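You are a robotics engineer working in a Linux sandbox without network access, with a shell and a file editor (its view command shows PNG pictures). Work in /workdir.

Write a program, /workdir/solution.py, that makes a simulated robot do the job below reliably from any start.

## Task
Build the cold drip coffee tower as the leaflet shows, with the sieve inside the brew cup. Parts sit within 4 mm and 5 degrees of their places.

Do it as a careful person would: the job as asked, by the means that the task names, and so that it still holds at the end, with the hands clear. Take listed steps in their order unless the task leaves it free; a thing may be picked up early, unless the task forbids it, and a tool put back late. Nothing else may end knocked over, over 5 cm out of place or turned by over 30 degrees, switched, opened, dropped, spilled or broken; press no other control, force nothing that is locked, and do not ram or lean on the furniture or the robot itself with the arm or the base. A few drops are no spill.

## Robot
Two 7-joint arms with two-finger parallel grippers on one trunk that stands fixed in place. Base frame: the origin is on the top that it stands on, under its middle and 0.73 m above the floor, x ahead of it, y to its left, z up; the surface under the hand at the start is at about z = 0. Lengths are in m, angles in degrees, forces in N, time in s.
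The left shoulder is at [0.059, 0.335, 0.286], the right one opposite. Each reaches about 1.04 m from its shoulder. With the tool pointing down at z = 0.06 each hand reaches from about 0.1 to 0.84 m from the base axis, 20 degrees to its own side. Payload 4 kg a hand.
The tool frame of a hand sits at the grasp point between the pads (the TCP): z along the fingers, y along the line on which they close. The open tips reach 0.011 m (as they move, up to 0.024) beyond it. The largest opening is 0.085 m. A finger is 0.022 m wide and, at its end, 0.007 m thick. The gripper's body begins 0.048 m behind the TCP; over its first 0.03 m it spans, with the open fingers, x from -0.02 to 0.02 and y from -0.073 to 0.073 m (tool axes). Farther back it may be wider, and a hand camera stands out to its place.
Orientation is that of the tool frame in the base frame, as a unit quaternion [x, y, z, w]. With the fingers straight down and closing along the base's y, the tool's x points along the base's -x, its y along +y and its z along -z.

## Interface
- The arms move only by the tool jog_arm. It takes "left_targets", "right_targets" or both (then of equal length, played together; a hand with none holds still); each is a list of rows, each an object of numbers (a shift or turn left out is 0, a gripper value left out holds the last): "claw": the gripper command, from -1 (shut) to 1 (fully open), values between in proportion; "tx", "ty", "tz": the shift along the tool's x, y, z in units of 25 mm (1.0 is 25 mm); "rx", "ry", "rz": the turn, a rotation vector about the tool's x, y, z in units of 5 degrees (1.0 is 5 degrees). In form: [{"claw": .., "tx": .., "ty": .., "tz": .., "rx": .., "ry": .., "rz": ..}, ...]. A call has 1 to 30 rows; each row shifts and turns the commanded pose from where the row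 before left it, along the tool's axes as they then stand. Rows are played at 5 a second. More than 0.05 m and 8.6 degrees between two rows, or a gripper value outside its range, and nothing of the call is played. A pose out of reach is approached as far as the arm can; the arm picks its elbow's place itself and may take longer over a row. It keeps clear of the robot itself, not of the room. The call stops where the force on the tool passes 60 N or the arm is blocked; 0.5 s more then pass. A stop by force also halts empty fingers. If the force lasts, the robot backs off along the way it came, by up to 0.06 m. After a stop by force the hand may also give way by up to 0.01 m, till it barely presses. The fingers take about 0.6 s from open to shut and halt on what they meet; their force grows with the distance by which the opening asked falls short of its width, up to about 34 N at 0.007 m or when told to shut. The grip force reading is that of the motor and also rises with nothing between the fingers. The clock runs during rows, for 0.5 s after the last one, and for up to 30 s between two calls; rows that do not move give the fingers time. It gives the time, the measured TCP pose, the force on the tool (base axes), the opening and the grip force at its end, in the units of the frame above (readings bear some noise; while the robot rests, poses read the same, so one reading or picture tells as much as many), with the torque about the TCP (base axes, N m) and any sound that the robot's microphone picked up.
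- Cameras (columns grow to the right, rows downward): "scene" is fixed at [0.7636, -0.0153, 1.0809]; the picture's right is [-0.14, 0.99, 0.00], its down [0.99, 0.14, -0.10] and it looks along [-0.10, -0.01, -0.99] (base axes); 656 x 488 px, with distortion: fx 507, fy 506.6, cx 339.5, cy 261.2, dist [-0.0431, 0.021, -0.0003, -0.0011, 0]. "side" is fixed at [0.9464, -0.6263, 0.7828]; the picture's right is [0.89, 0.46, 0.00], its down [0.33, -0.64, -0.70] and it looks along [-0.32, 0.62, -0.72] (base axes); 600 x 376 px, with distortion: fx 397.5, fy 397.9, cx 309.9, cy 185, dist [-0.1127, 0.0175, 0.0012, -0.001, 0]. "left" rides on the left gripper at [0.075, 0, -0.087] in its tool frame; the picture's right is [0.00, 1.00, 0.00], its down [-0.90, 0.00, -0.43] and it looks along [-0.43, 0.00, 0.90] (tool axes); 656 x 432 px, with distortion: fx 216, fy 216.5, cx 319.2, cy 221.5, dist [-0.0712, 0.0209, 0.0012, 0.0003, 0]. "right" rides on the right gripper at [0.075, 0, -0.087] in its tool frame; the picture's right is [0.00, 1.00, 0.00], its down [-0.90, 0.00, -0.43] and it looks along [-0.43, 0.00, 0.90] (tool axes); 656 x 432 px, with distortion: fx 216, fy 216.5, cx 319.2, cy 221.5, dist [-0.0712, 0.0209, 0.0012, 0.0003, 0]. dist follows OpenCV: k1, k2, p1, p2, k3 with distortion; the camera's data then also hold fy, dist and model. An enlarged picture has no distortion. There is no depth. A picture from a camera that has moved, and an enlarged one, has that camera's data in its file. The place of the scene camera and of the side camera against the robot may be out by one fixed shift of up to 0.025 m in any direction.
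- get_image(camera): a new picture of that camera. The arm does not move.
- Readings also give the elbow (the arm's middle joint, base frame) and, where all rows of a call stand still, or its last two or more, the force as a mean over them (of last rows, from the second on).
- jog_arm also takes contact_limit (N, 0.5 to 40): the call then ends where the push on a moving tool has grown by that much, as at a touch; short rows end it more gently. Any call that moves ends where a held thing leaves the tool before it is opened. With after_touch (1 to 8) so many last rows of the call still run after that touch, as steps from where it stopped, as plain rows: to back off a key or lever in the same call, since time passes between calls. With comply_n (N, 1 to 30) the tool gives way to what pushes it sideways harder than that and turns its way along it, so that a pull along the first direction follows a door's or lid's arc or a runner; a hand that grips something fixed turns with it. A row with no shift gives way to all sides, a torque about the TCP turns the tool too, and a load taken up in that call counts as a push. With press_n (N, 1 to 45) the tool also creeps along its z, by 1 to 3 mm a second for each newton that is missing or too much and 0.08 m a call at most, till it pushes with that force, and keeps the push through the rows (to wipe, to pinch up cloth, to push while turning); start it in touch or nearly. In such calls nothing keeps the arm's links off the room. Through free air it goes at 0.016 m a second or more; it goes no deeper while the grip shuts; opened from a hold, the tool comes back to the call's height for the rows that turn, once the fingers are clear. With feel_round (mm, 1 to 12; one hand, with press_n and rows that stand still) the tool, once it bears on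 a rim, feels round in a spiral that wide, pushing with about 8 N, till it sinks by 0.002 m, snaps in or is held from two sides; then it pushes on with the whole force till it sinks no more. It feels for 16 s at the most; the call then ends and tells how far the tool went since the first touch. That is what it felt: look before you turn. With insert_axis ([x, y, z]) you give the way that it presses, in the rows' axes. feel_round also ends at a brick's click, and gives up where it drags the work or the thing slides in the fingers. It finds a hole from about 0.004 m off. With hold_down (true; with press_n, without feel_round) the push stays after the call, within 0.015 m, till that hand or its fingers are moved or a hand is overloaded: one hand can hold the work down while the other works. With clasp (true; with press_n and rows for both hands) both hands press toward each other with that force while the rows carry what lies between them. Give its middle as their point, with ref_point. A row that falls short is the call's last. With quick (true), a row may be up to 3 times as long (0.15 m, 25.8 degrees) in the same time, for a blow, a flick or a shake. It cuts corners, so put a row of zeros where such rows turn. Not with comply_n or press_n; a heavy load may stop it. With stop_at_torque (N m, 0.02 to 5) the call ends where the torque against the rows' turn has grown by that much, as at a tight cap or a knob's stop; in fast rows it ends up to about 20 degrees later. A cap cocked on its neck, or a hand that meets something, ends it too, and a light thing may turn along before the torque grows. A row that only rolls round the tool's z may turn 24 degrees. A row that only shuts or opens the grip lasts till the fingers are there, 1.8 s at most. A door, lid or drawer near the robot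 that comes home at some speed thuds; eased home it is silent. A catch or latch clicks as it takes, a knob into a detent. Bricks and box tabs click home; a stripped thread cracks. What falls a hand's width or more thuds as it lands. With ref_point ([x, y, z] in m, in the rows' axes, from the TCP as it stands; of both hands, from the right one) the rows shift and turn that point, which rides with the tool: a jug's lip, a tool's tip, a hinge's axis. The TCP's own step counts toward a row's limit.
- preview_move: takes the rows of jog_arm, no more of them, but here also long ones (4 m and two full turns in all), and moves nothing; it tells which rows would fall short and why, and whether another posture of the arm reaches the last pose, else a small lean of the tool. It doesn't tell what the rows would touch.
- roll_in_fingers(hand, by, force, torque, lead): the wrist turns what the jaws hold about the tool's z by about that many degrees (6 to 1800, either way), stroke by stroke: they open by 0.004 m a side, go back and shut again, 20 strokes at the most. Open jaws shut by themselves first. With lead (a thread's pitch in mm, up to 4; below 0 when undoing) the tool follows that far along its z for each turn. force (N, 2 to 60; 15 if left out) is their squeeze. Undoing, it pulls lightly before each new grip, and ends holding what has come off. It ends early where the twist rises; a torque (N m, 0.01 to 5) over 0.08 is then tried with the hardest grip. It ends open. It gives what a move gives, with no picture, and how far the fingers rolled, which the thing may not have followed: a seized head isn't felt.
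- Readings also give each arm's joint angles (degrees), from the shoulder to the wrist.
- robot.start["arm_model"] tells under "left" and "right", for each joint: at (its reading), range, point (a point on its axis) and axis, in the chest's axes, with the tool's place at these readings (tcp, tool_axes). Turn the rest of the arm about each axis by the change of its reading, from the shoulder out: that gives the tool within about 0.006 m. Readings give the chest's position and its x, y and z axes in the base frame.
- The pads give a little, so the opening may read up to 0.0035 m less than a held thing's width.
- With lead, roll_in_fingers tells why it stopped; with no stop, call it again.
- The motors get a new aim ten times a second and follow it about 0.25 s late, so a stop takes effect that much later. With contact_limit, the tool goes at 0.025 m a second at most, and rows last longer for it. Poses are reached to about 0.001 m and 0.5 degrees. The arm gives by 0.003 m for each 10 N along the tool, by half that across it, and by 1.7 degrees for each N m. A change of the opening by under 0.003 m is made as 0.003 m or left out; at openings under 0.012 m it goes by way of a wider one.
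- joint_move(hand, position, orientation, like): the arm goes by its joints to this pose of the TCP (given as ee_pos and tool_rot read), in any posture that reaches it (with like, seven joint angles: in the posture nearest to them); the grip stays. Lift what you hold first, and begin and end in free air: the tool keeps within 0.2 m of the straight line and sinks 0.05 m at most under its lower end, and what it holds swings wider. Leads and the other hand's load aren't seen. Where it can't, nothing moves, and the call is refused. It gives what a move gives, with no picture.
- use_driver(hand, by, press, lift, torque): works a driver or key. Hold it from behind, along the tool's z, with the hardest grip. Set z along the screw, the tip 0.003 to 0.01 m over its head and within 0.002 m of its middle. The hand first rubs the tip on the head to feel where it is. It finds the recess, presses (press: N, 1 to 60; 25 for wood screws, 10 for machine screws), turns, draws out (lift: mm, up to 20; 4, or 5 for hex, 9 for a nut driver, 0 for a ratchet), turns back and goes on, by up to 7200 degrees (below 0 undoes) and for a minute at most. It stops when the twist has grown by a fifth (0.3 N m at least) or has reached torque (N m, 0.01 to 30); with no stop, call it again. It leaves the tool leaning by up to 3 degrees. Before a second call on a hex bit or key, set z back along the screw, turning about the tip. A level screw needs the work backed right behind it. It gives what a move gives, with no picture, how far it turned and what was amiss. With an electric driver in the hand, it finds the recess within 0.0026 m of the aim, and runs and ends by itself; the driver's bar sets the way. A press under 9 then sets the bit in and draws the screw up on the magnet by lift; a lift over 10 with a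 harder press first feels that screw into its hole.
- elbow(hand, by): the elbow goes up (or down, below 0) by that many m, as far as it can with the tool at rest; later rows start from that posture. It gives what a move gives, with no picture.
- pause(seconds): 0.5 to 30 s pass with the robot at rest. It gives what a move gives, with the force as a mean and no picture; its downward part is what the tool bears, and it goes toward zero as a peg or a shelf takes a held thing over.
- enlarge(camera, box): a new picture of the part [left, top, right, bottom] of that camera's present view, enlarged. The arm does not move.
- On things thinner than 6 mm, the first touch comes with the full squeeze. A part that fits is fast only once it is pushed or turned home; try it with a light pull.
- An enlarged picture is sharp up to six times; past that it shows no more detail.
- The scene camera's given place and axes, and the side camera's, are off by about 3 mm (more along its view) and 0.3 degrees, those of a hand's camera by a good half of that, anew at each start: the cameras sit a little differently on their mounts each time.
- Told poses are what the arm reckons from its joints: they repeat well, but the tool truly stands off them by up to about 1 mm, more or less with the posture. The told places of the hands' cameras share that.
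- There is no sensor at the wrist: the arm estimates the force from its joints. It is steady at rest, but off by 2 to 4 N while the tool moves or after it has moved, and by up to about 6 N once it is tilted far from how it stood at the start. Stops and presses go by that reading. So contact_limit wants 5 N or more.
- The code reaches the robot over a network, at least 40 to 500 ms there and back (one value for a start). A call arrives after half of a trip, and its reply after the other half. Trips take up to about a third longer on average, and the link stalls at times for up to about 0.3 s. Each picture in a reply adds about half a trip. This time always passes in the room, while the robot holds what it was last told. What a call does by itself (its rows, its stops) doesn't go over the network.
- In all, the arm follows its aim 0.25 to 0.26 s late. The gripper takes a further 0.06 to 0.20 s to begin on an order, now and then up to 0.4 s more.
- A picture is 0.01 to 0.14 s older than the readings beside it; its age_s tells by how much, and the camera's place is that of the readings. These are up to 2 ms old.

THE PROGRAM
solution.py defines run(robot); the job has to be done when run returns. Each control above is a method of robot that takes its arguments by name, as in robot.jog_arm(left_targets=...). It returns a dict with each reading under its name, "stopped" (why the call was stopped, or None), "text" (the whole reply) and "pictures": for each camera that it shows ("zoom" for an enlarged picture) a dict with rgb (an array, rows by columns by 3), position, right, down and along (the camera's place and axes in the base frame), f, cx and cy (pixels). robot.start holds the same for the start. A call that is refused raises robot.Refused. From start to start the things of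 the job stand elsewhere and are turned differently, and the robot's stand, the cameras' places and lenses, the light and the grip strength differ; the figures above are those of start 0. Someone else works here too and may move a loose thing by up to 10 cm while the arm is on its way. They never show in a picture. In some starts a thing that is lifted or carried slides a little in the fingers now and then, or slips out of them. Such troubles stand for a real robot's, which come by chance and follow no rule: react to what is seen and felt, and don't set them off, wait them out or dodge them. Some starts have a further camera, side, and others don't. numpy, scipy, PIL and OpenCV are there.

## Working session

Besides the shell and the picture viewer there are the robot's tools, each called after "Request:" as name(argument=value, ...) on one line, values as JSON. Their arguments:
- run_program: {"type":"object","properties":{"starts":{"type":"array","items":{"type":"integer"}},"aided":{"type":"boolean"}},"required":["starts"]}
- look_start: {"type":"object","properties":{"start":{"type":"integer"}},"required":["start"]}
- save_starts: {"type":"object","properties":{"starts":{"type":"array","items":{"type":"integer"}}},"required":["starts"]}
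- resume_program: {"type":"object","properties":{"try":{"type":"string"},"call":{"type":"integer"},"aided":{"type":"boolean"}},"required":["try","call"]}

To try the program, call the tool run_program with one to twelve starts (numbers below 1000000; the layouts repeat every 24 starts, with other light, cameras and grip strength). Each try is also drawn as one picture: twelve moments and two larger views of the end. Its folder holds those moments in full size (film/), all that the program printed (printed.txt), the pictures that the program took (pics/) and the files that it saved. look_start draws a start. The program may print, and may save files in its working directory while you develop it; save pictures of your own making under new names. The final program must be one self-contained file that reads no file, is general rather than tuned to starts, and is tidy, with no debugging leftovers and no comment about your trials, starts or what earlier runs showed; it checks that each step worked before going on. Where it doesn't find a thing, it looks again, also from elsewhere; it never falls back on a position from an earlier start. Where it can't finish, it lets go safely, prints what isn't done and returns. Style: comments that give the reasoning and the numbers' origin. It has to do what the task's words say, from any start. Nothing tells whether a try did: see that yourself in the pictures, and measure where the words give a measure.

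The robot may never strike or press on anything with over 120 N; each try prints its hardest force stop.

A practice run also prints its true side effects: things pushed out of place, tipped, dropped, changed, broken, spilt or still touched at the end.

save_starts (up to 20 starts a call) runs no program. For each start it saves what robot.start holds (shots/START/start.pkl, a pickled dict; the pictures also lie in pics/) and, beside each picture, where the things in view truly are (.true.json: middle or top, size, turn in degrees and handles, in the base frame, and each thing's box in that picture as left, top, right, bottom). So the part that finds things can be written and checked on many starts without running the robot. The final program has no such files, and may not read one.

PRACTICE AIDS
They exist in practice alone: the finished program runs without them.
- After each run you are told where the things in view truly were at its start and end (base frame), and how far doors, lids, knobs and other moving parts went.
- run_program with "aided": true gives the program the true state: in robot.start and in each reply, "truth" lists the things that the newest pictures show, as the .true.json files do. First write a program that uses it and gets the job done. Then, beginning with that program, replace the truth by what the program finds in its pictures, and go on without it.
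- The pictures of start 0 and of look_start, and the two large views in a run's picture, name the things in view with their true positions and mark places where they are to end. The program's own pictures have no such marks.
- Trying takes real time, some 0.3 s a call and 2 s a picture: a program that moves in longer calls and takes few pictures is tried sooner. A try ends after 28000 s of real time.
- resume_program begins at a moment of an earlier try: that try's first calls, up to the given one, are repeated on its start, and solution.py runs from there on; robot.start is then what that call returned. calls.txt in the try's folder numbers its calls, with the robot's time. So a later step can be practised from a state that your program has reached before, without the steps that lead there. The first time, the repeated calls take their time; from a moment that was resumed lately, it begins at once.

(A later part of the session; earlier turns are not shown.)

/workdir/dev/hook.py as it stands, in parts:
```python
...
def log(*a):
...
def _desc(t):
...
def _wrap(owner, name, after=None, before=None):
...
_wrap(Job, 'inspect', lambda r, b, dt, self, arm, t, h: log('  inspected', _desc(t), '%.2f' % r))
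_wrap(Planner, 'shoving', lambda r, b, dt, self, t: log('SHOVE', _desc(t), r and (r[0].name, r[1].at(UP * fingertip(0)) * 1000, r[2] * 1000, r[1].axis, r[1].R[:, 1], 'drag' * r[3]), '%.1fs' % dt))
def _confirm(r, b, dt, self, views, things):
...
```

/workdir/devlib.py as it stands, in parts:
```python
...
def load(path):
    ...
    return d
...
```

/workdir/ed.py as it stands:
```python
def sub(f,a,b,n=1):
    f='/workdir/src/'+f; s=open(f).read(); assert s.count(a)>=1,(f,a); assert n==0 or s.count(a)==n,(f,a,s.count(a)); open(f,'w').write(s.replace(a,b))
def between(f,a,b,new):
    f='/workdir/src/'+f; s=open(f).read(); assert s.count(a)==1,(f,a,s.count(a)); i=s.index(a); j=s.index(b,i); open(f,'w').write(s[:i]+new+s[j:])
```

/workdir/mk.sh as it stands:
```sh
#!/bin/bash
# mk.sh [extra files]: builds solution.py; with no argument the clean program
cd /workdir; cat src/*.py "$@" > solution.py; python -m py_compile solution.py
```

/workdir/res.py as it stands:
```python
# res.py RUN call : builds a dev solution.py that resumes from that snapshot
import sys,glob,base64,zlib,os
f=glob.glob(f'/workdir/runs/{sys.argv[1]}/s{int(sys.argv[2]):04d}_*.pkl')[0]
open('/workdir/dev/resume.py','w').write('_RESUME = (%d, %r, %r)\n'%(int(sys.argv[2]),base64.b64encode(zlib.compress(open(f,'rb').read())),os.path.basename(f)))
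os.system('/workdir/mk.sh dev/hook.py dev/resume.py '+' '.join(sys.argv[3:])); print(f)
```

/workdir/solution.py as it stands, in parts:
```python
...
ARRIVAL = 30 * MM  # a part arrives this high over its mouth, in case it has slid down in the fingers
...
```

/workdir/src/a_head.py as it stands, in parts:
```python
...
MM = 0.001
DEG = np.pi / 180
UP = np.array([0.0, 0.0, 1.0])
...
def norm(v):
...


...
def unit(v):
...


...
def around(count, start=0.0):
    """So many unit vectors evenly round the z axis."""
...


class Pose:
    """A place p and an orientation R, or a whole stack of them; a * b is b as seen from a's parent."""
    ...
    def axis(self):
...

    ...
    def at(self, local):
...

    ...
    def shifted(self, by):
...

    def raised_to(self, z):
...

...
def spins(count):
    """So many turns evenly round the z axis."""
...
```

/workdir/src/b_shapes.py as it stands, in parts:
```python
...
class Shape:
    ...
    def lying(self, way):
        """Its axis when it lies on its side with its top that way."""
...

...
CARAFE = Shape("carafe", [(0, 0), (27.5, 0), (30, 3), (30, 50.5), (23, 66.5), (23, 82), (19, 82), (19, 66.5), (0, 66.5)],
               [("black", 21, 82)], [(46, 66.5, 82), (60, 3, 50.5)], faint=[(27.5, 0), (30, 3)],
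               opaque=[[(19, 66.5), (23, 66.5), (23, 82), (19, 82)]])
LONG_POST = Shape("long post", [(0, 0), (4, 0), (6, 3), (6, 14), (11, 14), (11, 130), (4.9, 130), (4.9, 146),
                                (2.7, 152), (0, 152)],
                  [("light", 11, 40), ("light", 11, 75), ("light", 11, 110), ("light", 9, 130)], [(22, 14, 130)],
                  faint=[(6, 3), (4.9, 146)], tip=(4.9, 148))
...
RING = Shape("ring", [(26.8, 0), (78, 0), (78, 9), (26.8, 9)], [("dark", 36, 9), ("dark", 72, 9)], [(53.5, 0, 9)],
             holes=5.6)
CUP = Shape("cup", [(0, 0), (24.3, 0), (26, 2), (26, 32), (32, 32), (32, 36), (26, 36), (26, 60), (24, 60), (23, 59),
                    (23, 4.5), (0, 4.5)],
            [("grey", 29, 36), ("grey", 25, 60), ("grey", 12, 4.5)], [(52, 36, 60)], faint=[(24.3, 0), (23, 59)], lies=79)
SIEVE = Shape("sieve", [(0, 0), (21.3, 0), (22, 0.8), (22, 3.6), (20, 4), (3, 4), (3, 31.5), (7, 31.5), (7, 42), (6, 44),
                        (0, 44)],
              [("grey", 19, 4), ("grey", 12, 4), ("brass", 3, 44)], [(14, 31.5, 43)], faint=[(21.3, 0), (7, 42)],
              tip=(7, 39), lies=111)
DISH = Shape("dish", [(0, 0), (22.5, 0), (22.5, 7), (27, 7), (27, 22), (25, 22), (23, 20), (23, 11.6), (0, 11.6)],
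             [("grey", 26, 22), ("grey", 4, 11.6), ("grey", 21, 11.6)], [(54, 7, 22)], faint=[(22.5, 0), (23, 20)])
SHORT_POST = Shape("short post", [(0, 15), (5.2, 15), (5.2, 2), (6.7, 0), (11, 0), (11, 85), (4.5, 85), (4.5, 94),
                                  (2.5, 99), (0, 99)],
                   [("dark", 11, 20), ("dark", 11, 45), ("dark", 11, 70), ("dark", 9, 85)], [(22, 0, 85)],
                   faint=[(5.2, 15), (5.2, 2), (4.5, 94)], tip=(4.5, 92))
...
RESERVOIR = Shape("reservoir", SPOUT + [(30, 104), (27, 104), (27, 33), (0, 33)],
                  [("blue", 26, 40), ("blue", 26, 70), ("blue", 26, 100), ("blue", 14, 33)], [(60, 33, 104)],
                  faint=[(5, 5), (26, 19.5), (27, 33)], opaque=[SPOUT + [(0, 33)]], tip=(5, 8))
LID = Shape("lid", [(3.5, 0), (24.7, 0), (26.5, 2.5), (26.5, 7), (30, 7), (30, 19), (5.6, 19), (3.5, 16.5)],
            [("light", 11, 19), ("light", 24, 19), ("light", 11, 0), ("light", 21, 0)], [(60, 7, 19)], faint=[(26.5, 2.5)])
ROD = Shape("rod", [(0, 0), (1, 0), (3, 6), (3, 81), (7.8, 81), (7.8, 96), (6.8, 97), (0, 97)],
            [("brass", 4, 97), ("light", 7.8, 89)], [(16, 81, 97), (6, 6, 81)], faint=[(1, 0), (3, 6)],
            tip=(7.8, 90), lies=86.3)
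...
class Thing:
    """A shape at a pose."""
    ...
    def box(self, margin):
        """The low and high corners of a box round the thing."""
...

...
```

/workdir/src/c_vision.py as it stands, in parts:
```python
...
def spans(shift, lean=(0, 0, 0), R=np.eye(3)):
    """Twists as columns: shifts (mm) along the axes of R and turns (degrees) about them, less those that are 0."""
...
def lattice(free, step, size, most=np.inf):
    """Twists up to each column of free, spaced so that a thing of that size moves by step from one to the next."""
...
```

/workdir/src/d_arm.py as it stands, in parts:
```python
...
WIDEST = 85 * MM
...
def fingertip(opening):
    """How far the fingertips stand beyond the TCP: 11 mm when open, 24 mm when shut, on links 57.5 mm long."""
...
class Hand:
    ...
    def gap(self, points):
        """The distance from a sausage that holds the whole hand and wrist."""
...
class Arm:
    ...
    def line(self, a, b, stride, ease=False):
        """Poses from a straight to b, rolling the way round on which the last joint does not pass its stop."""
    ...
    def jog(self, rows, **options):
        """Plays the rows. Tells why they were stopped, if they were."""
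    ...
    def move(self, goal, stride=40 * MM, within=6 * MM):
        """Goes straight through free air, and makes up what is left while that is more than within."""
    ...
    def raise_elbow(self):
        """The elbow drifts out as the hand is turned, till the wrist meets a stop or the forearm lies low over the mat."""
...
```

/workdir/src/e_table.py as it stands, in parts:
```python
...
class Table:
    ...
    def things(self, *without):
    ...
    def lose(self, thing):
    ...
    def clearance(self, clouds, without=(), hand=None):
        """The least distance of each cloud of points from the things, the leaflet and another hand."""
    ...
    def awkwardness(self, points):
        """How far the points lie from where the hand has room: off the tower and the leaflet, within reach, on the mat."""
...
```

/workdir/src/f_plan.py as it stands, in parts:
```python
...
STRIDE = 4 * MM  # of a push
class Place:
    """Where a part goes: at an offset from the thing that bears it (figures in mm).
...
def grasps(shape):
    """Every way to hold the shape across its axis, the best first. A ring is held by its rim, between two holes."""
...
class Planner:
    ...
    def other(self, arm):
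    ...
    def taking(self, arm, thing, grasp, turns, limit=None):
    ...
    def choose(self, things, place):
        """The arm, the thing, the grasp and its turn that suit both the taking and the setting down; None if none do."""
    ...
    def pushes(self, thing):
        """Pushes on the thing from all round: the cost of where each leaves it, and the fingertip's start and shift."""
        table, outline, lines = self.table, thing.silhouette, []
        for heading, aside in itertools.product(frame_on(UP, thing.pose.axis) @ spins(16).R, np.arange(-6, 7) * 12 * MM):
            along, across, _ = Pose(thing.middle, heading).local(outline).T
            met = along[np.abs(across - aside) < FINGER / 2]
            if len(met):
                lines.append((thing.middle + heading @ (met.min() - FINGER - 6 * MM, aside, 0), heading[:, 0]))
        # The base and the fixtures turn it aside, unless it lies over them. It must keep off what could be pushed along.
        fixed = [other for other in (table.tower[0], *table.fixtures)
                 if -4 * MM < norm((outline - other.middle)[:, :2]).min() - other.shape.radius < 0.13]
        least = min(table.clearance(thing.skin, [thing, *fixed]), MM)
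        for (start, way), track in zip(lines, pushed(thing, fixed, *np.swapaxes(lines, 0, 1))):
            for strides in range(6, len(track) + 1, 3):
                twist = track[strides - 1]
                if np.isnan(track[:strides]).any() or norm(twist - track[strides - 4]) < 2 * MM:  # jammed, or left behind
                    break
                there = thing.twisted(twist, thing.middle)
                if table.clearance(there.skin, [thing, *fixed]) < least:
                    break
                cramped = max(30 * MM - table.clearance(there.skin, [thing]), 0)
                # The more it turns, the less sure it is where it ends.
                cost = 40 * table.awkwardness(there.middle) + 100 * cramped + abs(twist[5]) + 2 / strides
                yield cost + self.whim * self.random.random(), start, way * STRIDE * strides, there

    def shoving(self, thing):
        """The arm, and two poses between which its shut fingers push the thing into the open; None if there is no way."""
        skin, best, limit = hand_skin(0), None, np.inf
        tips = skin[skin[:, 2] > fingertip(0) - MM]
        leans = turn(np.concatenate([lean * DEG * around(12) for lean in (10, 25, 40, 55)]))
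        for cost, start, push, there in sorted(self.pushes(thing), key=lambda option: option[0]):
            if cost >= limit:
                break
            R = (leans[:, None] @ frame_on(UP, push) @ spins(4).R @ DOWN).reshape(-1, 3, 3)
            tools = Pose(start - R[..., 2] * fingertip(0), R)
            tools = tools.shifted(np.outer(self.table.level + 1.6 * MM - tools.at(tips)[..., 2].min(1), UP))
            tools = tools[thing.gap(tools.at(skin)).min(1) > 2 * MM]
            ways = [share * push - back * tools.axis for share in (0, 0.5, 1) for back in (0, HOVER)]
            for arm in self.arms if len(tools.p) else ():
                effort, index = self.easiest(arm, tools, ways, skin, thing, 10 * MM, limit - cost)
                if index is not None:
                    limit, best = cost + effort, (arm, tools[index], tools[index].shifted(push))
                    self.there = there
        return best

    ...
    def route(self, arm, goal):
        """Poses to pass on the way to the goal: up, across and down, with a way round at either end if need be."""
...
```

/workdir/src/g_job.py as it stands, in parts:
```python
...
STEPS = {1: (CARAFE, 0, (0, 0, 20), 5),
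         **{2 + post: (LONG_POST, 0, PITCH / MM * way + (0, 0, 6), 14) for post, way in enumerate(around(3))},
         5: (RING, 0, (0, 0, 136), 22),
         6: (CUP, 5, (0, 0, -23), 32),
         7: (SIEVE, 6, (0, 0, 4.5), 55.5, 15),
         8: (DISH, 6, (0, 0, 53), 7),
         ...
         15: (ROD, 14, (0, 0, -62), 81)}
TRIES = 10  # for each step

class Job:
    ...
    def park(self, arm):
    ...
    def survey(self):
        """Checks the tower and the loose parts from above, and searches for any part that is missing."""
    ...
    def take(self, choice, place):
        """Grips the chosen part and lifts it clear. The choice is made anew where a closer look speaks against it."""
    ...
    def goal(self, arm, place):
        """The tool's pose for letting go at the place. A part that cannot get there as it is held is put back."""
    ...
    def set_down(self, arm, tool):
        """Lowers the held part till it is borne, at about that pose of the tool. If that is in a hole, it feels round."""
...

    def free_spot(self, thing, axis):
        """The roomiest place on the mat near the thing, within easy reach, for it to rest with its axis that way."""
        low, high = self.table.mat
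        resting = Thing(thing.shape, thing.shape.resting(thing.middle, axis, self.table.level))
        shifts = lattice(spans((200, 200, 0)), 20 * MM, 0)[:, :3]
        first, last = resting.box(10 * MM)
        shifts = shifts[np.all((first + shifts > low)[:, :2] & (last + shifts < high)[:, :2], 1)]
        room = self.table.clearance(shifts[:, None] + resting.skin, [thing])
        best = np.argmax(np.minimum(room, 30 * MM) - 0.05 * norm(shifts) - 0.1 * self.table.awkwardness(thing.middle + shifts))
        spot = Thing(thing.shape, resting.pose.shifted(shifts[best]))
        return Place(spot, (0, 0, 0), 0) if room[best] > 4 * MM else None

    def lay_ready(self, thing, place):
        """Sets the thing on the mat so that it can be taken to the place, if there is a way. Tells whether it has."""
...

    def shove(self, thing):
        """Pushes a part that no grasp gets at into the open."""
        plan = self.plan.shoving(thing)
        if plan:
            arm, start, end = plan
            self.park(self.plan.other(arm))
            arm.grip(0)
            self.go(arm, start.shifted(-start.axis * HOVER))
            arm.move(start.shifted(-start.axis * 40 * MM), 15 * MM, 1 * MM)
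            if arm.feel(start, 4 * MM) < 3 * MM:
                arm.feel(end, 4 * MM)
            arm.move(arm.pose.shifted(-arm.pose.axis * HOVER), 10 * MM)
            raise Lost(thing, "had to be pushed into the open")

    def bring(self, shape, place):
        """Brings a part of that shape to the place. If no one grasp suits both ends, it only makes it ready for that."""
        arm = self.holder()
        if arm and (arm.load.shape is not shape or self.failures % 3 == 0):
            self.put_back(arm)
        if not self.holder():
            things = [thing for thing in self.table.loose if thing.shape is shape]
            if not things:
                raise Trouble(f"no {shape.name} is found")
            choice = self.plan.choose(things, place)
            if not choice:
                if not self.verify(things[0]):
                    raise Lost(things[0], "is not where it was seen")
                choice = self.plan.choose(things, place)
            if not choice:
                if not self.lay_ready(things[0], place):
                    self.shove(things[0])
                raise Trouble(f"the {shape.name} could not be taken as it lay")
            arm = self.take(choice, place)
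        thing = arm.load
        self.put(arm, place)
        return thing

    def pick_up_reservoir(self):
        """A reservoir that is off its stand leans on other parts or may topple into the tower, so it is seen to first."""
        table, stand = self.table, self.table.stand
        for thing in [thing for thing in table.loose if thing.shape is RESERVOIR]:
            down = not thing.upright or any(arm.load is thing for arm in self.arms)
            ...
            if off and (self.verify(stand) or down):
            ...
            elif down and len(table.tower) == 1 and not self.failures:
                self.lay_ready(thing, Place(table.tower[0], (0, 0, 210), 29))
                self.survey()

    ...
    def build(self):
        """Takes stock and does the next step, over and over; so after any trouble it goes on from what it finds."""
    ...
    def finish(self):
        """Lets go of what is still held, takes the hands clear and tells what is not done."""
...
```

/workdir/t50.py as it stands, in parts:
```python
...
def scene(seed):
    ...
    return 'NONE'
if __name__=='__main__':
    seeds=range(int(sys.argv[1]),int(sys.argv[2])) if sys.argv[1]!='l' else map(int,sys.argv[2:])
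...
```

```bash
cd /workdir; cat /tmp/bash_jobs.1000/5747ad43dd8e/stdout /tmp/bash_jobs.1000/5747ad43dd8e/stderr; echo; cp old/final_b.py solution.py
```

```text
('left', array([0.5868, 0.0684, 0.0153]), array([ 0.0216, -0.0104,  0.    ]), 'short post [610.8  47.1  19.2] tilt 90.0', array([0.642 , 0.0086, 0.0192]))
   takes 0
None
      4 dish NONE
      1 dish ok3
      3 lid LOOP
      1 lid ok1
      2 lid ok2
      1 lid ok4
      1 long_post ok1
      1 long_post ok2
      4 rod LOOP
     19 rod ok1
      2 rod ok2
      2 rod ok3
      1 rod ok5
      1 short_post LOOP
      4 short_post NONE
      2 short_post ok1
      1 short_post ok5
      5 sieve LOOP
      2 sieve NONE
      1 sieve ok2
7 399 550 883 942 950 58 303 332 380 402 418 437 475 498 644 708 731 762 813 878 968 982 
```

```bash
cd /workdir; cat > e1.py <<'EOF'
from ed import *
between('g_job.py','    def free_spot(self, thing, axis):','    def shove(self, thing):','''    def free_spot(self, thing, axis, shun=None):
        """The roomiest place nearby, within easy reach and not by the part to shun, for the thing to rest with that axis."""
        low, high = self.table.mat
        resting = Thing(thing.shape, thing.shape.resting(thing.middle, axis, self.table.level))
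        shifts = lattice(spans((200, 200, 0)), 20 * MM, 0)[:, :3]
        first, last = resting.box(10 * MM)
        shifts = shifts[np.all((first + shifts > low)[:, :2] & (last + shifts < high)[:, :2], 1)]
        room, there = self.table.clearance(shifts[:, None] + resting.skin, [thing]), thing.middle + shifts
        apart = np.minimum(norm(there - shun.middle), 0.2) if shun else 0
        best = np.argmax(np.minimum(room, 30 * MM) - 0.05 * norm(shifts) - 0.1 * self.table.awkwardness(there) + 0.2 * apart)
        spot = Thing(thing.shape, resting.pose.shifted(shifts[best]))
        return Place(spot, (0, 0, 0), 0) if room[best] > 4 * MM else None

    def set_aside(self, thing, onward=None, shun=None):
        """Sets the thing on a free spot from which it can be taken to the onward place. Tells whether there was a way."""
        pose = thing.pose
        # It is to stand, or else to lie with its top toward the robot.
        axes = [UP] * int(thing.shape.stands) + [thing.shape.lying(way) for way in around(8)[[4, 3, 5, 2, 6]]]
        if thing.shape is SIEVE:  # too low to be stood up from the side, but its disc rights it from a lean of 45 degrees
            axes[1:] = unit(UP + around(8))
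        for spot in filter(None, (self.free_spot(thing, axis, shun) for axis in axes)):
            thing.pose = settled = Pose(spot.pose.p).raised_to(self.table.level) if spot.pose.axis[2] > 0.5 else spot.pose
            suits = not onward or self.plan.choose([thing], onward)
            thing.pose = pose
            choice = suits and self.plan.choose([thing], spot)
            if choice:
                arm = self.take(choice, spot)
                self.set_down(arm, self.goal(arm, spot))
                thing.pose = settled
                return True
        return False

    def make_room(self, thing):
        """Sets aside the closest of the loose parts that hem the thing in. Tells whether it has."""
        gaps = {other: other.gap(thing.skin).min() for other in self.table.loose if other is not thing}
        return any(self.set_aside(other, shun=thing) for other in sorted(gaps, key=gaps.get) if gaps[other] < 45 * MM)

''')
sub('g_job.py','''                if not self.lay_ready(things[0], place):
                    self.shove(things[0])
''','''                # The neighbours are left where they are till a push has been given its chance.
                if not self.set_aside(things[0], place) and not (self.failures > 1 and self.make_room(things[0])):
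                    self.shove(things[0])
''')
sub('g_job.py','self.lay_ready(thing, Place(','self.set_aside(thing, Place(')
EOF
python e1.py; cat > t55.py <<'EOF'
from t50 import *
import t48
def play(job,T,thing,place):
    story=[]; job.take=lambda c,s:c[0]; job.set_down=lambda a,g:None; job.goal=lambda a,s:None
    for job.failures in range(1,10):
        job.plan.whim=0.7*np.clip(job.failures-1,0,4); turns=spins(thing.shape.turns)
        some=any(job.plan.taking(a,thing,g,turns,np.inf)[1] is not None for g in grasps(thing.shape) for a in job.arms)
        if some and job.plan.choose([thing],place): return 'ok',story
        if some and job.set_aside(thing,place): story.append('aside'); continue
        if job.failures>1 and job.make_room(thing): story.append('room'); continue
        r=job.plan.shoving(thing)
        if r: thing.pose=job.plan.there.pose; story.append('push%.0f%s'%(norm((thing.middle-T.foot)[:2])*1e3,'t'*some))
        else:
            story.append('-')
            if job.failures>1: return 'NONE',story
    return 'LOOP',story
if __name__=='__main__':
  for seed in [int(s) for s in sys.argv[2:]][int(sys.argv[1])::2]:
    t=time.time()
    if seed==297297:
        job,T,thing=t48.scene(); thing.pose=SHORT_POST.resting(np.array([0.632,0.02,0]),np.array([.666,-.746,0]),T.level); place=Place(T.seated[4],(0,0,139),13)
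    else: job,T,thing,place,run,step=scene(seed)
    print(seed,thing.shape.name.replace(' ','_'),*play(job,T,thing,place),'%.0fs'%(time.time()-t),flush=True)
EOF
S="297297 $(cat /tmp/mc[0-3].txt | awk '$4=="sieve" && $5=="shove"{print $1}' | head -11 | tr '\n' ' ') 303 332 380 402 437 475 498 708 731 762 813 883 942 968 982 7 399"
export OMP_NUM_THREADS=1 OPENBLAS_NUM_THREADS=1; (timeout 1100 python t55.py 0 $S > /tmp/a.txt 2>&1 &); timeout 1100 python t55.py 1 $S > /tmp/b.txt 2>&1; sleep 60; cat /tmp/a.txt /tmp/b.txt | tr -d "'," 
```

```text
Still running in the background as job /tmp/bash_jobs.1000/117d8dcda00e (pid 10062).
```

```bash
cat /tmp/bash_jobs.1000/117d8dcda00e/stdout /tmp/bash_jobs.1000/117d8dcda00e/stderr
```

```text
297297 short_post ok [push98 room room push183 aside] 98s
9 sieve ok [aside] 24s
188 sieve ok [push123 room aside] 31s
199 sieve ok [aside] 21s
395 sieve ok [push205 room aside] 39s
522 sieve ok [push168 push199t push192t push190t push198t push198t aside] 289s
303 sieve LOOP [push127 room room push133 push128 push124 push149 push138 push178] 54s
380 short_post ok [push133 room] 70s
437 short_post ok [- room] 30s
498 dish ok [push107 room] 27s
731 short_post ok [- room] 26s
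813 sieve ok [push120 room push146 push182 aside] 43s
978 long_post ok1 [48/16mm 16deg r121 1s]
987 long_post ok2 [24/5mm 7deg r98 6s 24/8mm 8deg r105 6s]
1005 sieve LOOP [24/11mm 24deg r119 10s 24/8mm 18deg r122 10s 24/9mm 4deg r123 7s 36/16mm 32deg r117 12s 24/7mm 26deg r114 13s 24/8mm 5deg r116 8s]
1021 long_post NONE [24/3mm 4deg r109 7s]
6 sieve ok [aside] 20s
163 sieve ok [aside] 33s
198 sieve ok [push159 aside] 25s
314 sieve ok [aside] 28s
401 sieve ok [aside] 21s
577 sieve ok [push194 aside] 30s
332 sieve ok [push107 room push108 push109 push109 push105 push153 aside] 63s
402 short_post NONE [push107 room push97 push98 push103 push95 push100 -] 94s
475 sieve LOOP [push117 push115 room push113 push119 push121 push113 push169 aside] 63s
708 sieve ok [aside] 23s
762 sieve LOOP [push105 push114 push113 push112 push122 push113 push106 push107 push104] 48s
883 lid ok [push110 room aside] 30s
968 sieve ok [push119 room push133t aside] 125s
7 rod LOOP [push127 push112 push115t push112 push113 push113t push110t push110t push109t] 163s
```

```bash
cd /workdir; cp src/f_plan.py dev/f_plan_there.py; cat > e1.py <<'EOF'
from ed import *
sub('f_plan.py','''start, way * STRIDE * strides, there
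''','''start, way * STRIDE * strides
''')
sub('f_plan.py','for cost, start, push, there in sorted','for cost, start, push in sorted')
sub('f_plan.py','''                    self.there = there
''','')
sub('g_job.py','TRIES = 10 ','TRIES = 14 ')
s=open('dev/hook.py').read()
a=s.index("_wrap(Planner, 'shoving'"); b=s.index("\n",a)
s=s[:a]+"""_wrap(Planner, 'shoving', lambda r, b, dt, self, t: log('SHOVE', _desc(t), t.pose.axis, r and (r[0].name, r[1].at(UP * fingertip(0)) * 1000, (r[2].p - r[1].p) * 1000, r[1].axis), '%.1fs' % dt))
_wrap(Job, 'set_aside', lambda r, b, dt, self, t, *a, **k: log('ASIDE', r, b, '->', _desc(t), list(k), '%.1fs' % dt), lambda self, t, *a, **k: _desc(t))"""+s[b:]
open('dev/hook.py','w').write(s)
EOF
python e1.py; cat > dev/topple.py <<'EOF'
def dev(job, robot):
    T = job.table; job.survey()
    thing = next(t for t in T.loose if t.shape is SIEVE)
    for way in around(8):
        axis = way * np.sin(108 * DEG) + UP * np.cos(108 * DEG)
        spot = job.free_spot(thing, axis); spot.support.pose = spot.support.pose.shifted(UP * 0.012); choice = job.plan.choose([thing], spot)
        if choice: break
    arm = job.take(choice, spot); job.set_down(arm, job.goal(arm, spot)); T.lose(thing); log('TEXT sieve let go', _desc(thing))
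    steps_left = job.steps_left
    job.steps_left = lambda: [s for s in steps_left() if s <= 7]
    job.build(); job.finish()
EOF
python res.py 037_start247 $(ls runs/037_start247 | grep step6 | cut -c2-5) dev/topple.py; ls runs/037_start247 | grep 'step6\|step14'
```

```text
/workdir/runs/037_start247/s0300_step6.pkl
s0300_step6.pkl
s0661_step14.pkl
```

Request:
resume_program(try="037_start247", call=300, aided=true)

```text
start 247: the program ran to its end; ended at 624 s after 77 calls; force stops 0; side effects: none; picture: runs/047_start247/film.png
truly, at the start (base frame, m): long post middle [0.695, -0.175, 0.085], turned 90.0 degrees; short post middle [0.695, 0.325, 0.058], turned 90.0 degrees; long post middle [0.695, -0.235, 0.085], turned 90.0 degrees; short post middle [0.695, 0.385, 0.058], turned 90.0 degrees; long post middle [0.695, -0.295, 0.085], turned 90.0 degrees; short post middle [0.695, 0.445, 0.058], turned 90.0 degrees; wooden ring middle [0.525, -0.245, 0.023], turned 90.0 degrees; wooden ring middle [0.525, 0.395, 0.023], turned 90.0 degrees; small carafe middle [0.479, -0.061, 0.049], turned -162.0 degrees; steel brew cup middle [0.59, -0.09, 0.038], turned 90.0 degrees; coffee sieve middle [0.675, 0.182, 0.03], turned 92.0 degrees; white drip dish middle [0.581, 0.207, 0.019], turned -169.0 degrees; blue water reservoir middle [0.48, 0.24, 0.061], turned 90.0 degrees; reservoir lid middle [0.703, 0.042, 0.018], turned 88.0 degrees; brass valve rod middle [0.704, 0.126, 0.057], turned 90.0 degrees; tower base middle [0.55, 0.075, 0.021], turned 90.0 degrees
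truly, at the end (base frame, m): long post middle [0.49, 0.075, 0.09], turned 112.0 degrees; short post middle [0.695, 0.325, 0.058], turned 90.0 degrees; long post middle [0.58, 0.023, 0.09], turned 82.0 degrees; short post middle [0.695, 0.385, 0.058], turned 90.0 degrees; long post middle [0.58, 0.127, 0.09], turned 135.0 degrees; short post middle [0.695, 0.445, 0.058], turned 90.0 degrees; wooden ring middle [0.525, -0.245, 0.023], turned 90.0 degrees; wooden ring middle [0.55, 0.075, 0.148], turned -30.0 degrees; small carafe middle [0.55, 0.075, 0.069], turned -155.0 degrees; steel brew cup middle [0.549, 0.075, 0.15], turned 112.0 degrees; coffee sieve middle [0.601, 0.296, 0.03], turned 84.0 degrees; white drip dish middle [0.581, 0.207, 0.019], turned -169.0 degrees; blue water reservoir middle [0.48, 0.24, 0.061], turned 90.0 degrees; reservoir lid middle [0.703, 0.042, 0.018], turned 88.0 degrees; brass valve rod middle [0.704, 0.126, 0.057], turned 90.0 degrees; tower base middle [0.55, 0.075, 0.021], turned 90.0 degrees
Trouble: the sieve could not be taken as it lay.
Traceback (most recent call last):
  File "solution.py", line 2225, in run
    dev(job, robot)
    ~~~^^^^^^^^^^^^
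  File "solution.py", line 2250, in dev
    job.build(); job.finish()
    ~~~~~~~~~^^
  File "solution.py", line 2057, in build
    self.survey()
    ~~~~~~~~~~~^^
  File "solution.py", line 2118, in new
    t = _tm.process_time(); b = before(*a, **k) if before else None
                                ~~~~~~^^^^^^^^^
  File "solution.py", line 2209, in <lambda>
    _wrap(Job, 'survey', None, lambda self: self.failures and _snap('survey'))
                                                              ~~~~~^^^^^^^^^^
  File "solution.py", line 2186, in _snap
    f = _io.BytesIO(); _Pk(f).dump(_S['job']); name = 's%04d_%s.pkl' % (_S['calls'], tag.replace(' ', '_'))
                       ~~~~~~~~~~~^^^^^^^^^^^
AttributeError: Can't get local object 'dev.<locals>.<lambda>'
```

```bash
cd /workdir; grep -E 'TEXT|TROUBLE|SHOVE|ASIDE|VERIFY|TRUTH|PLACED|CHOOSE \(|Error|feel|FIND' runs/047_start247/log.txt | cut -c1-170
```

```text
 464.4       TRUTH wooden ring [ 525. -245.   23.] tilt 0
 468.7 CHOOSE ('left', 'sieve [673.3 181.3   9. ] tilt 0.0', 'tilt 60', array([-15.21,   0.  ,  49.24]), 'slack', 0.008, 'cost 4.01') 3.2s
 509.3   feel left left 1.1 F [ 1.7 -2.5 -0.1] j [ -9  59   4  98 -96  59 -26] 
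 530.1   feel left left 0.6 F [ 0.7 -2.  -0.3] j [-24  63  -1  85 -62  66 109] 
 531.2       TRUTH coffee sieve [622. 255.  22.] tilt 111
 535.8 TEXT sieve let go sieve [648.5 246.1  42.8] tilt 107.8
 539.8 FIND d003 sieve 13.2s scene changes 6357
 560.1   VERIFY True sieve [632.3 238.3  32.1] tilt 111.1
 567.3   VERIFY True sieve [632.2 238.3  30.9] tilt 111.0
 567.3 CHOOSE ('left', 'sieve [621.6 275.8   9. ] tilt 0.0', 'tilt 0', array([ 0.  ,  0.  , 61.48]), 'slack', 0.008, 'cost 3.11') 4.2s
 567.3 CHOOSE ('left', 'sieve [606.  295.8   9. ] tilt 0.0', 'tilt 0', array([ 0.  ,  0.  , 61.48]), 'slack', 0.008, 'cost 3.11') 4.1s
 567.3 CHOOSE ('left', 'sieve [632.2 238.3  30.9] tilt 111.0', 'tilt 90', array([-20.48,   0.  ,  32.5 ]), 'slack', 0.008, 'cost 6.93') 1.0s
 599.0   feel left left 0.4 F [ 0.8 -0.8 -0.1] j [ -7  47  -4  95 -31  33  89] 
 618.4   feel left left 1.2 F [ 3.  -2.3  1.3] j [-25  58   2 105 -90  60 -56] 
 619.4       TRUTH coffee sieve [614. 298.  37.] tilt 27
 621.8       TRUTH coffee sieve [601. 296.  30.] tilt 0
 624.0 ASIDE True sieve [632.2 238.3  30.9] tilt 111.0 -> sieve [606.  295.8   9. ] tilt 0.0 [] 13.1s
 624.0 TROUBLE the sieve could not be taken as it lay
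AttributeError: Can't get local object 'dev.<locals>.<lambda>'
```

```bash
cd /workdir; cat > dev/drop.py <<'EOF'
_D = dict(rng=None, done=set(), due=None)
_P = {CARAFE: .1, LONG_POST: .12, RING: .12, CUP: .3, SIEVE: .6, DISH: .4, SHORT_POST: .2, RESERVOIR: .2, LID: .5, ROD: .9}
_old_put = Job.put
def _put(self, arm, place):
    if _D['rng'] is None: _D['rng'] = np.random.default_rng(int(abs(self.table.foot[1]) * 1e7) + _SALT)
    step = self.steps_left()[0]; rng = _D['rng']
    if step not in _D['done'] and arm.load.shape is STEPS[step][0]:
        _D['done'].add(step)
        if rng.random() < _P[arm.load.shape]:
            tool = self.goal(arm, place); self.park(self.plan.other(arm)); arm.raise_elbow()
            stops = [arm.pose] + self.plan.route(arm, tool.shifted(UP * (place.entry - place.drop + ARRIVAL)))
            poses = [p for a, b in zip(stops, stops[1:]) for line in [arm.line(a, b, 20 * MM)] for p in [(b, line[i]) for i in range(1, len(line.p))]]
            free = [i for i, (b, p) in enumerate(poses) if norm(((p * arm.in_hand).p - self.table.foot)[:2]) > 0.1] or [0]
            leg, there = poses[free[int(rng.integers(len(free)))]]
            for stop in stops[1:]:
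                if stop is leg: break
                arm.move(stop, 28 * MM)
            arm.move(there, 28 * MM); log('TEXT FORCED DROP', _desc(arm.load))
            arm.jog([{'claw': float(np.clip(2 * (arm.opening + 0.012) / WIDEST - 1, -1, 1))}, {}, {}, {}, {}, {'claw': -1}, {}, {}, {}, {}, {}])
    return _old_put(self, arm, place)
Job.put = _put
_SALT = 1
EOF
./mk.sh dev/hook.py dev/drop.py
```

```text
(no output)
```

Request:
run_program(starts=[264,268,275,281], aided=true)

```text
start 264: the program ran to its end; ended at 4127 s after 1640 calls; force stops 0; side effects: tower needle on the floor; picture: runs/048_start264/film.png
truly, at the start (base frame, m): long post middle [0.695, -0.275, 0.085], turned 90.0 degrees; short post middle [0.695, 0.225, 0.058], turned 90.0 degrees; long post middle [0.695, -0.335, 0.085], turned 90.0 degrees; short post middle [0.695, 0.285, 0.058], turned 90.0 degrees; long post middle [0.695, -0.395, 0.085], turned 90.0 degrees; short post middle [0.695, 0.345, 0.058], turned 90.0 degrees; wooden ring middle [0.525, -0.345, 0.023], turned 90.0 degrees; wooden ring middle [0.525, 0.295, 0.023], turned 90.0 degrees; small carafe middle [0.498, -0.217, 0.049], turned 110.0 degrees; steel brew cup middle [0.59, -0.19, 0.038], turned 90.0 degrees; coffee sieve middle [0.675, -0.218, 0.03], turned -175.0 degrees; white drip dish middle [0.616, 0.116, 0.019], turned -119.0 degrees; blue water reservoir middle [0.567, 0.088, 0.041], turned 167.0 degrees; reservoir lid middle [0.719, 0.133, 0.018], turned -106.0 degrees; brass valve rod middle [0.704, 0.026, 0.057], turned 90.0 degrees; coffee tower leaflet middle [0.246, -0.155, 0.133], turned 95.0 degrees
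truly, at the end (base frame, m): long post middle [0.58, 0.027, 0.09], turned 112.0 degrees; short post middle [0.58, -0.077, 0.202], turned 29.0 degrees; long post middle [0.58, -0.077, 0.09], turned 149.0 degrees; short post middle [0.49, -0.026, 0.202], turned 60.0 degrees; long post middle [0.49, -0.025, 0.09], turned 120.0 degrees; short post middle [0.58, 0.027, 0.202], turned 90.0 degrees; wooden ring middle [0.55, -0.026, 0.148], turned 90.0 degrees; wooden ring middle [0.55, -0.025, 0.242], turned 90.0 degrees; small carafe middle [0.55, -0.025, 0.069], turned 132.0 degrees; steel brew cup middle [0.55, -0.025, 0.15], turned 78.0 degrees; coffee sieve middle [0.549, -0.025, 0.146], turned -164.0 degrees; white drip dish middle [0.55, -0.025, 0.184], turned 166.0 degrees; blue water reservoir middle [0.55, -0.025, 0.269], turned -152.0 degrees; reservoir lid middle [0.55, -0.025, 0.324], turned -90.0 degrees; brass valve rod middle [1.187, 0.023, -0.724], turned -81.0 degrees
Trouble: the cup slipped out of the fingers.
Trouble: the cup had to be pushed into the open.
Trouble: the sieve slipped out of the fingers.
Trouble: the rod slipped out of the fingers.
Trouble: no rod is found.
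Trouble: the rod is not where it was seen.
Trouble: the rod is not where it was seen.
Trouble: no rod is found.
Trouble: no rod is found.
Trouble: no rod is found.
Trouble: no rod is found.
Trouble: no rod is found.
Trouble: no rod is found.
Trouble: no rod is found.
Trouble: no rod is found.
Trouble: no rod is found.
Trouble: no rod is found.
Not in place: rod.

start 268: the program ran to its end; ended at 2016 s after 948 calls; force stops 0; side effects: none; picture: runs/048_start268/film.png
truly, at the start (base frame, m): long post middle [0.695, -0.175, 0.085], turned 90.0 degrees; short post middle [0.695, 0.325, 0.058], turned 90.0 degrees; long post middle [0.695, -0.235, 0.085], turned 90.0 degrees; short post middle [0.695, 0.385, 0.058], turned 90.0 degrees; long post middle [0.695, -0.295, 0.085], turned 90.0 degrees; short post middle [0.695, 0.445, 0.058], turned 90.0 degrees; wooden ring middle [0.525, -0.245, 0.023], turned 90.0 degrees; wooden ring middle [0.525, 0.395, 0.023], turned 90.0 degrees; small carafe middle [0.488, -0.105, 0.049], turned 33.0 degrees; steel brew cup middle [0.614, -0.06, 0.038], turned 17.0 degrees; coffee sieve middle [0.695, -0.075, 0.03], turned 90.0 degrees; white drip dish middle [0.59, 0.24, 0.019], turned 90.0 degrees; blue water reservoir middle [0.502, 0.167, 0.047], turned 51.0 degrees; reservoir lid middle [0.701, 0.003, 0.018], turned -173.0 degrees; brass valve rod middle [0.704, 0.126, 0.057], turned 90.0 degrees; coffee tower leaflet middle [0.182, 0.006, 0.133], turned 87.0 degrees
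truly, at the end (base frame, m): long post middle [0.58, 0.127, 0.09], turned 120.0 degrees; short post middle [0.58, 0.024, 0.202], turned 29.0 degrees; long post middle [0.58, 0.023, 0.09], turned 75.0 degrees; short post middle [0.58, 0.127, 0.202], turned 37.0 degrees; long post middle [0.49, 0.075, 0.09], turned 128.0 degrees; short post middle [0.49, 0.075, 0.202], turned 60.0 degrees; wooden ring middle [0.55, 0.075, 0.242], turned -30.0 degrees; wooden ring middle [0.55, 0.075, 0.148], turned -30.0 degrees; small carafe middle [0.549, 0.074, 0.069], turned 37.0 degrees; steel brew cup middle [0.549, 0.075, 0.15], turned -10.0 degrees; coffee sieve middle [0.55, 0.074, 0.146], turned 115.0 degrees; white drip dish middle [0.55, 0.075, 0.184], turned 86.0 degrees; blue water reservoir middle [0.549, 0.075, 0.269], turned -153.0 degrees; reservoir lid middle [0.55, 0.076, 0.324], turned 180.0 degrees; brass valve rod middle [0.55, 0.076, 0.302], turned 11.0 degrees
Trouble: the carafe has just been moved.
Trouble: the cup slipped out of the fingers.
Trouble: the dish slipped out of the fingers.
Trouble: the reservoir slipped out of the fingers.
Trouble: the lid slipped out of the fingers.
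Trouble: the rod slipped out of the fingers.
The tower is built.

start 275: the program ran to its end; ended at 1641 s after 941 calls; force stops 0; side effects: none; picture: runs/048_start275/film.png
truly, at the start (base frame, m): long post middle [0.695, -0.175, 0.085], turned 90.0 degrees; short post middle [0.695, 0.325, 0.058], turned 90.0 degrees; long post middle [0.695, -0.235, 0.085], turned 90.0 degrees; short post middle [0.695, 0.385, 0.058], turned 90.0 degrees; long post middle [0.695, -0.295, 0.085], turned 90.0 degrees; short post middle [0.695, 0.445, 0.058], turned 90.0 degrees; wooden ring middle [0.525, -0.245, 0.023], turned 90.0 degrees; wooden ring middle [0.525, 0.395, 0.023], turned 90.0 degrees; small carafe middle [0.484, -0.116, 0.049], turned -99.0 degrees; steel brew cup middle [0.617, -0.114, 0.038], turned 4.0 degrees; coffee sieve middle [0.712, -0.127, 0.03], turned -95.0 degrees; white drip dish middle [0.624, 0.231, 0.019], turned -168.0 degrees; blue water reservoir middle [0.578, 0.182, 0.037], turned -116.0 degrees; reservoir lid middle [0.71, 0.261, 0.018], turned 0.0 degrees; brass valve rod middle [0.704, 0.126, 0.057], turned 90.0 degrees; coffee tower leaflet middle [0.236, -0.038, 0.133], turned 76.0 degrees
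truly, at the end (base frame, m): long post middle [0.58, 0.023, 0.09], turned 82.0 degrees; short post middle [0.58, 0.127, 0.202], turned 35.0 degrees; long post middle [0.58, 0.127, 0.09], turned 158.0 degrees; short post middle [0.58, 0.023, 0.202], turned 22.0 degrees; long post middle [0.49, 0.075, 0.09], turned 135.0 degrees; short post middle [0.49, 0.076, 0.202], turned 46.0 degrees; wooden ring middle [0.55, 0.076, 0.242], turned -30.0 degrees; wooden ring middle [0.55, 0.075, 0.148], turned -30.0 degrees; small carafe middle [0.55, 0.075, 0.069], turned -84.0 degrees; steel brew cup middle [0.549, 0.074, 0.15], turned 20.0 degrees; coffee sieve middle [0.55, 0.074, 0.146], turned -62.0 degrees; white drip dish middle [0.55, 0.074, 0.184], turned 169.0 degrees; blue water reservoir middle [0.55, 0.075, 0.269], turned 6.0 degrees; reservoir lid middle [0.55, 0.075, 0.324], turned -14.0 degrees; brass valve rod middle [0.551, 0.074, 0.302], turned 119.0 degrees
Trouble: the reservoir could not be taken as it lay.
Trouble: the sieve slipped out of the fingers.
Trouble: the short post slipped out of the fingers.
Trouble: the short post slipped out of the fingers.
Trouble: the lid has just been moved.
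Trouble: the rod slipped out of the fingers.
The tower is built.

start 281: the program ran to its end; ended at 2776 s after 1078 calls; force stops 0; side effects: short post on the floor; picture: runs/048_start281/film.png
truly, at the start (base frame, m): long post middle [0.695, -0.275, 0.085], turned 90.0 degrees; short post middle [0.695, 0.225, 0.058], turned 90.0 degrees; long post middle [0.695, -0.335, 0.085], turned 90.0 degrees; short post middle [0.695, 0.285, 0.058], turned 90.0 degrees; long post middle [0.695, -0.395, 0.085], turned 90.0 degrees; short post middle [0.695, 0.345, 0.058], turned 90.0 degrees; wooden ring middle [0.525, -0.345, 0.023], turned 90.0 degrees; wooden ring middle [0.525, 0.295, 0.023], turned 90.0 degrees; small carafe middle [0.466, -0.169, 0.049], turned -135.0 degrees; steel brew cup middle [0.581, -0.162, 0.038], turned 140.0 degrees; coffee sieve middle [0.69, -0.216, 0.03], turned 107.0 degrees; white drip dish middle [0.633, 0.116, 0.019], turned -24.0 degrees; blue water reservoir middle [0.48, 0.14, 0.061], turned 90.0 degrees; reservoir lid middle [0.726, 0.087, 0.018], turned 162.0 degrees; brass valve rod middle [0.704, 0.026, 0.057], turned 90.0 degrees; coffee tower leaflet middle [0.258, -0.224, 0.133], turned 93.0 degrees
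truly, at the end (base frame, m): long post middle [0.49, -0.025, 0.09], turned 121.0 degrees; short post middle [0.58, -0.078, 0.202], turned 121.0 degrees; long post middle [0.58, -0.077, 0.09], turned 66.0 degrees; short post middle [0.599, -0.322, -0.719], turned 13.0 degrees; long post middle [0.58, 0.027, 0.09], turned 126.0 degrees; short post middle [0.58, 0.027, 0.202], turned 48.0 degrees; wooden ring middle [0.55, -0.026, 0.148], turned 90.0 degrees; wooden ring middle [0.525, 0.295, 0.023], turned 90.0 degrees; small carafe middle [0.551, -0.025, 0.069], turned -120.0 degrees; steel brew cup middle [0.55, -0.026, 0.15], turned -129.0 degrees; coffee sieve middle [0.55, -0.026, 0.146], turned 128.0 degrees; white drip dish middle [0.55, -0.026, 0.184], turned -30.0 degrees; blue water reservoir middle [0.48, 0.14, 0.061], turned 90.0 degrees; reservoir lid middle [0.726, 0.087, 0.018], turned 162.0 degrees; brass valve rod middle [0.704, 0.026, 0.057], turned 90.0 degrees; coffee tower leaflet middle [0.258, -0.224, 0.133], turned 93.0 degrees
Trouble: the cup slipped out of the fingers.
Trouble: the sieve slipped out of the fingers.
Trouble: something was heard to fall.
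Trouble: something was heard to fall.
Trouble: parts have come off the tower.
Trouble: the right arm has no clear way to [ 0.42 -0.52  0.34].
Trouble: no short post is found.
Trouble: no short post is found.
Trouble: no short post is found.
Trouble: no short post is found.
Trouble: no short post is found.
Trouble: no short post is found.
Trouble: no short post is found.
Trouble: no short post is found.
Trouble: no short post is found.
Trouble: no short post is found.
Trouble: no short post is found.
Trouble: no short post is found.
Trouble: no short post is found.
Trouble: no short post is found.
Not in place: short post, ring, reservoir, lid, rod.
```

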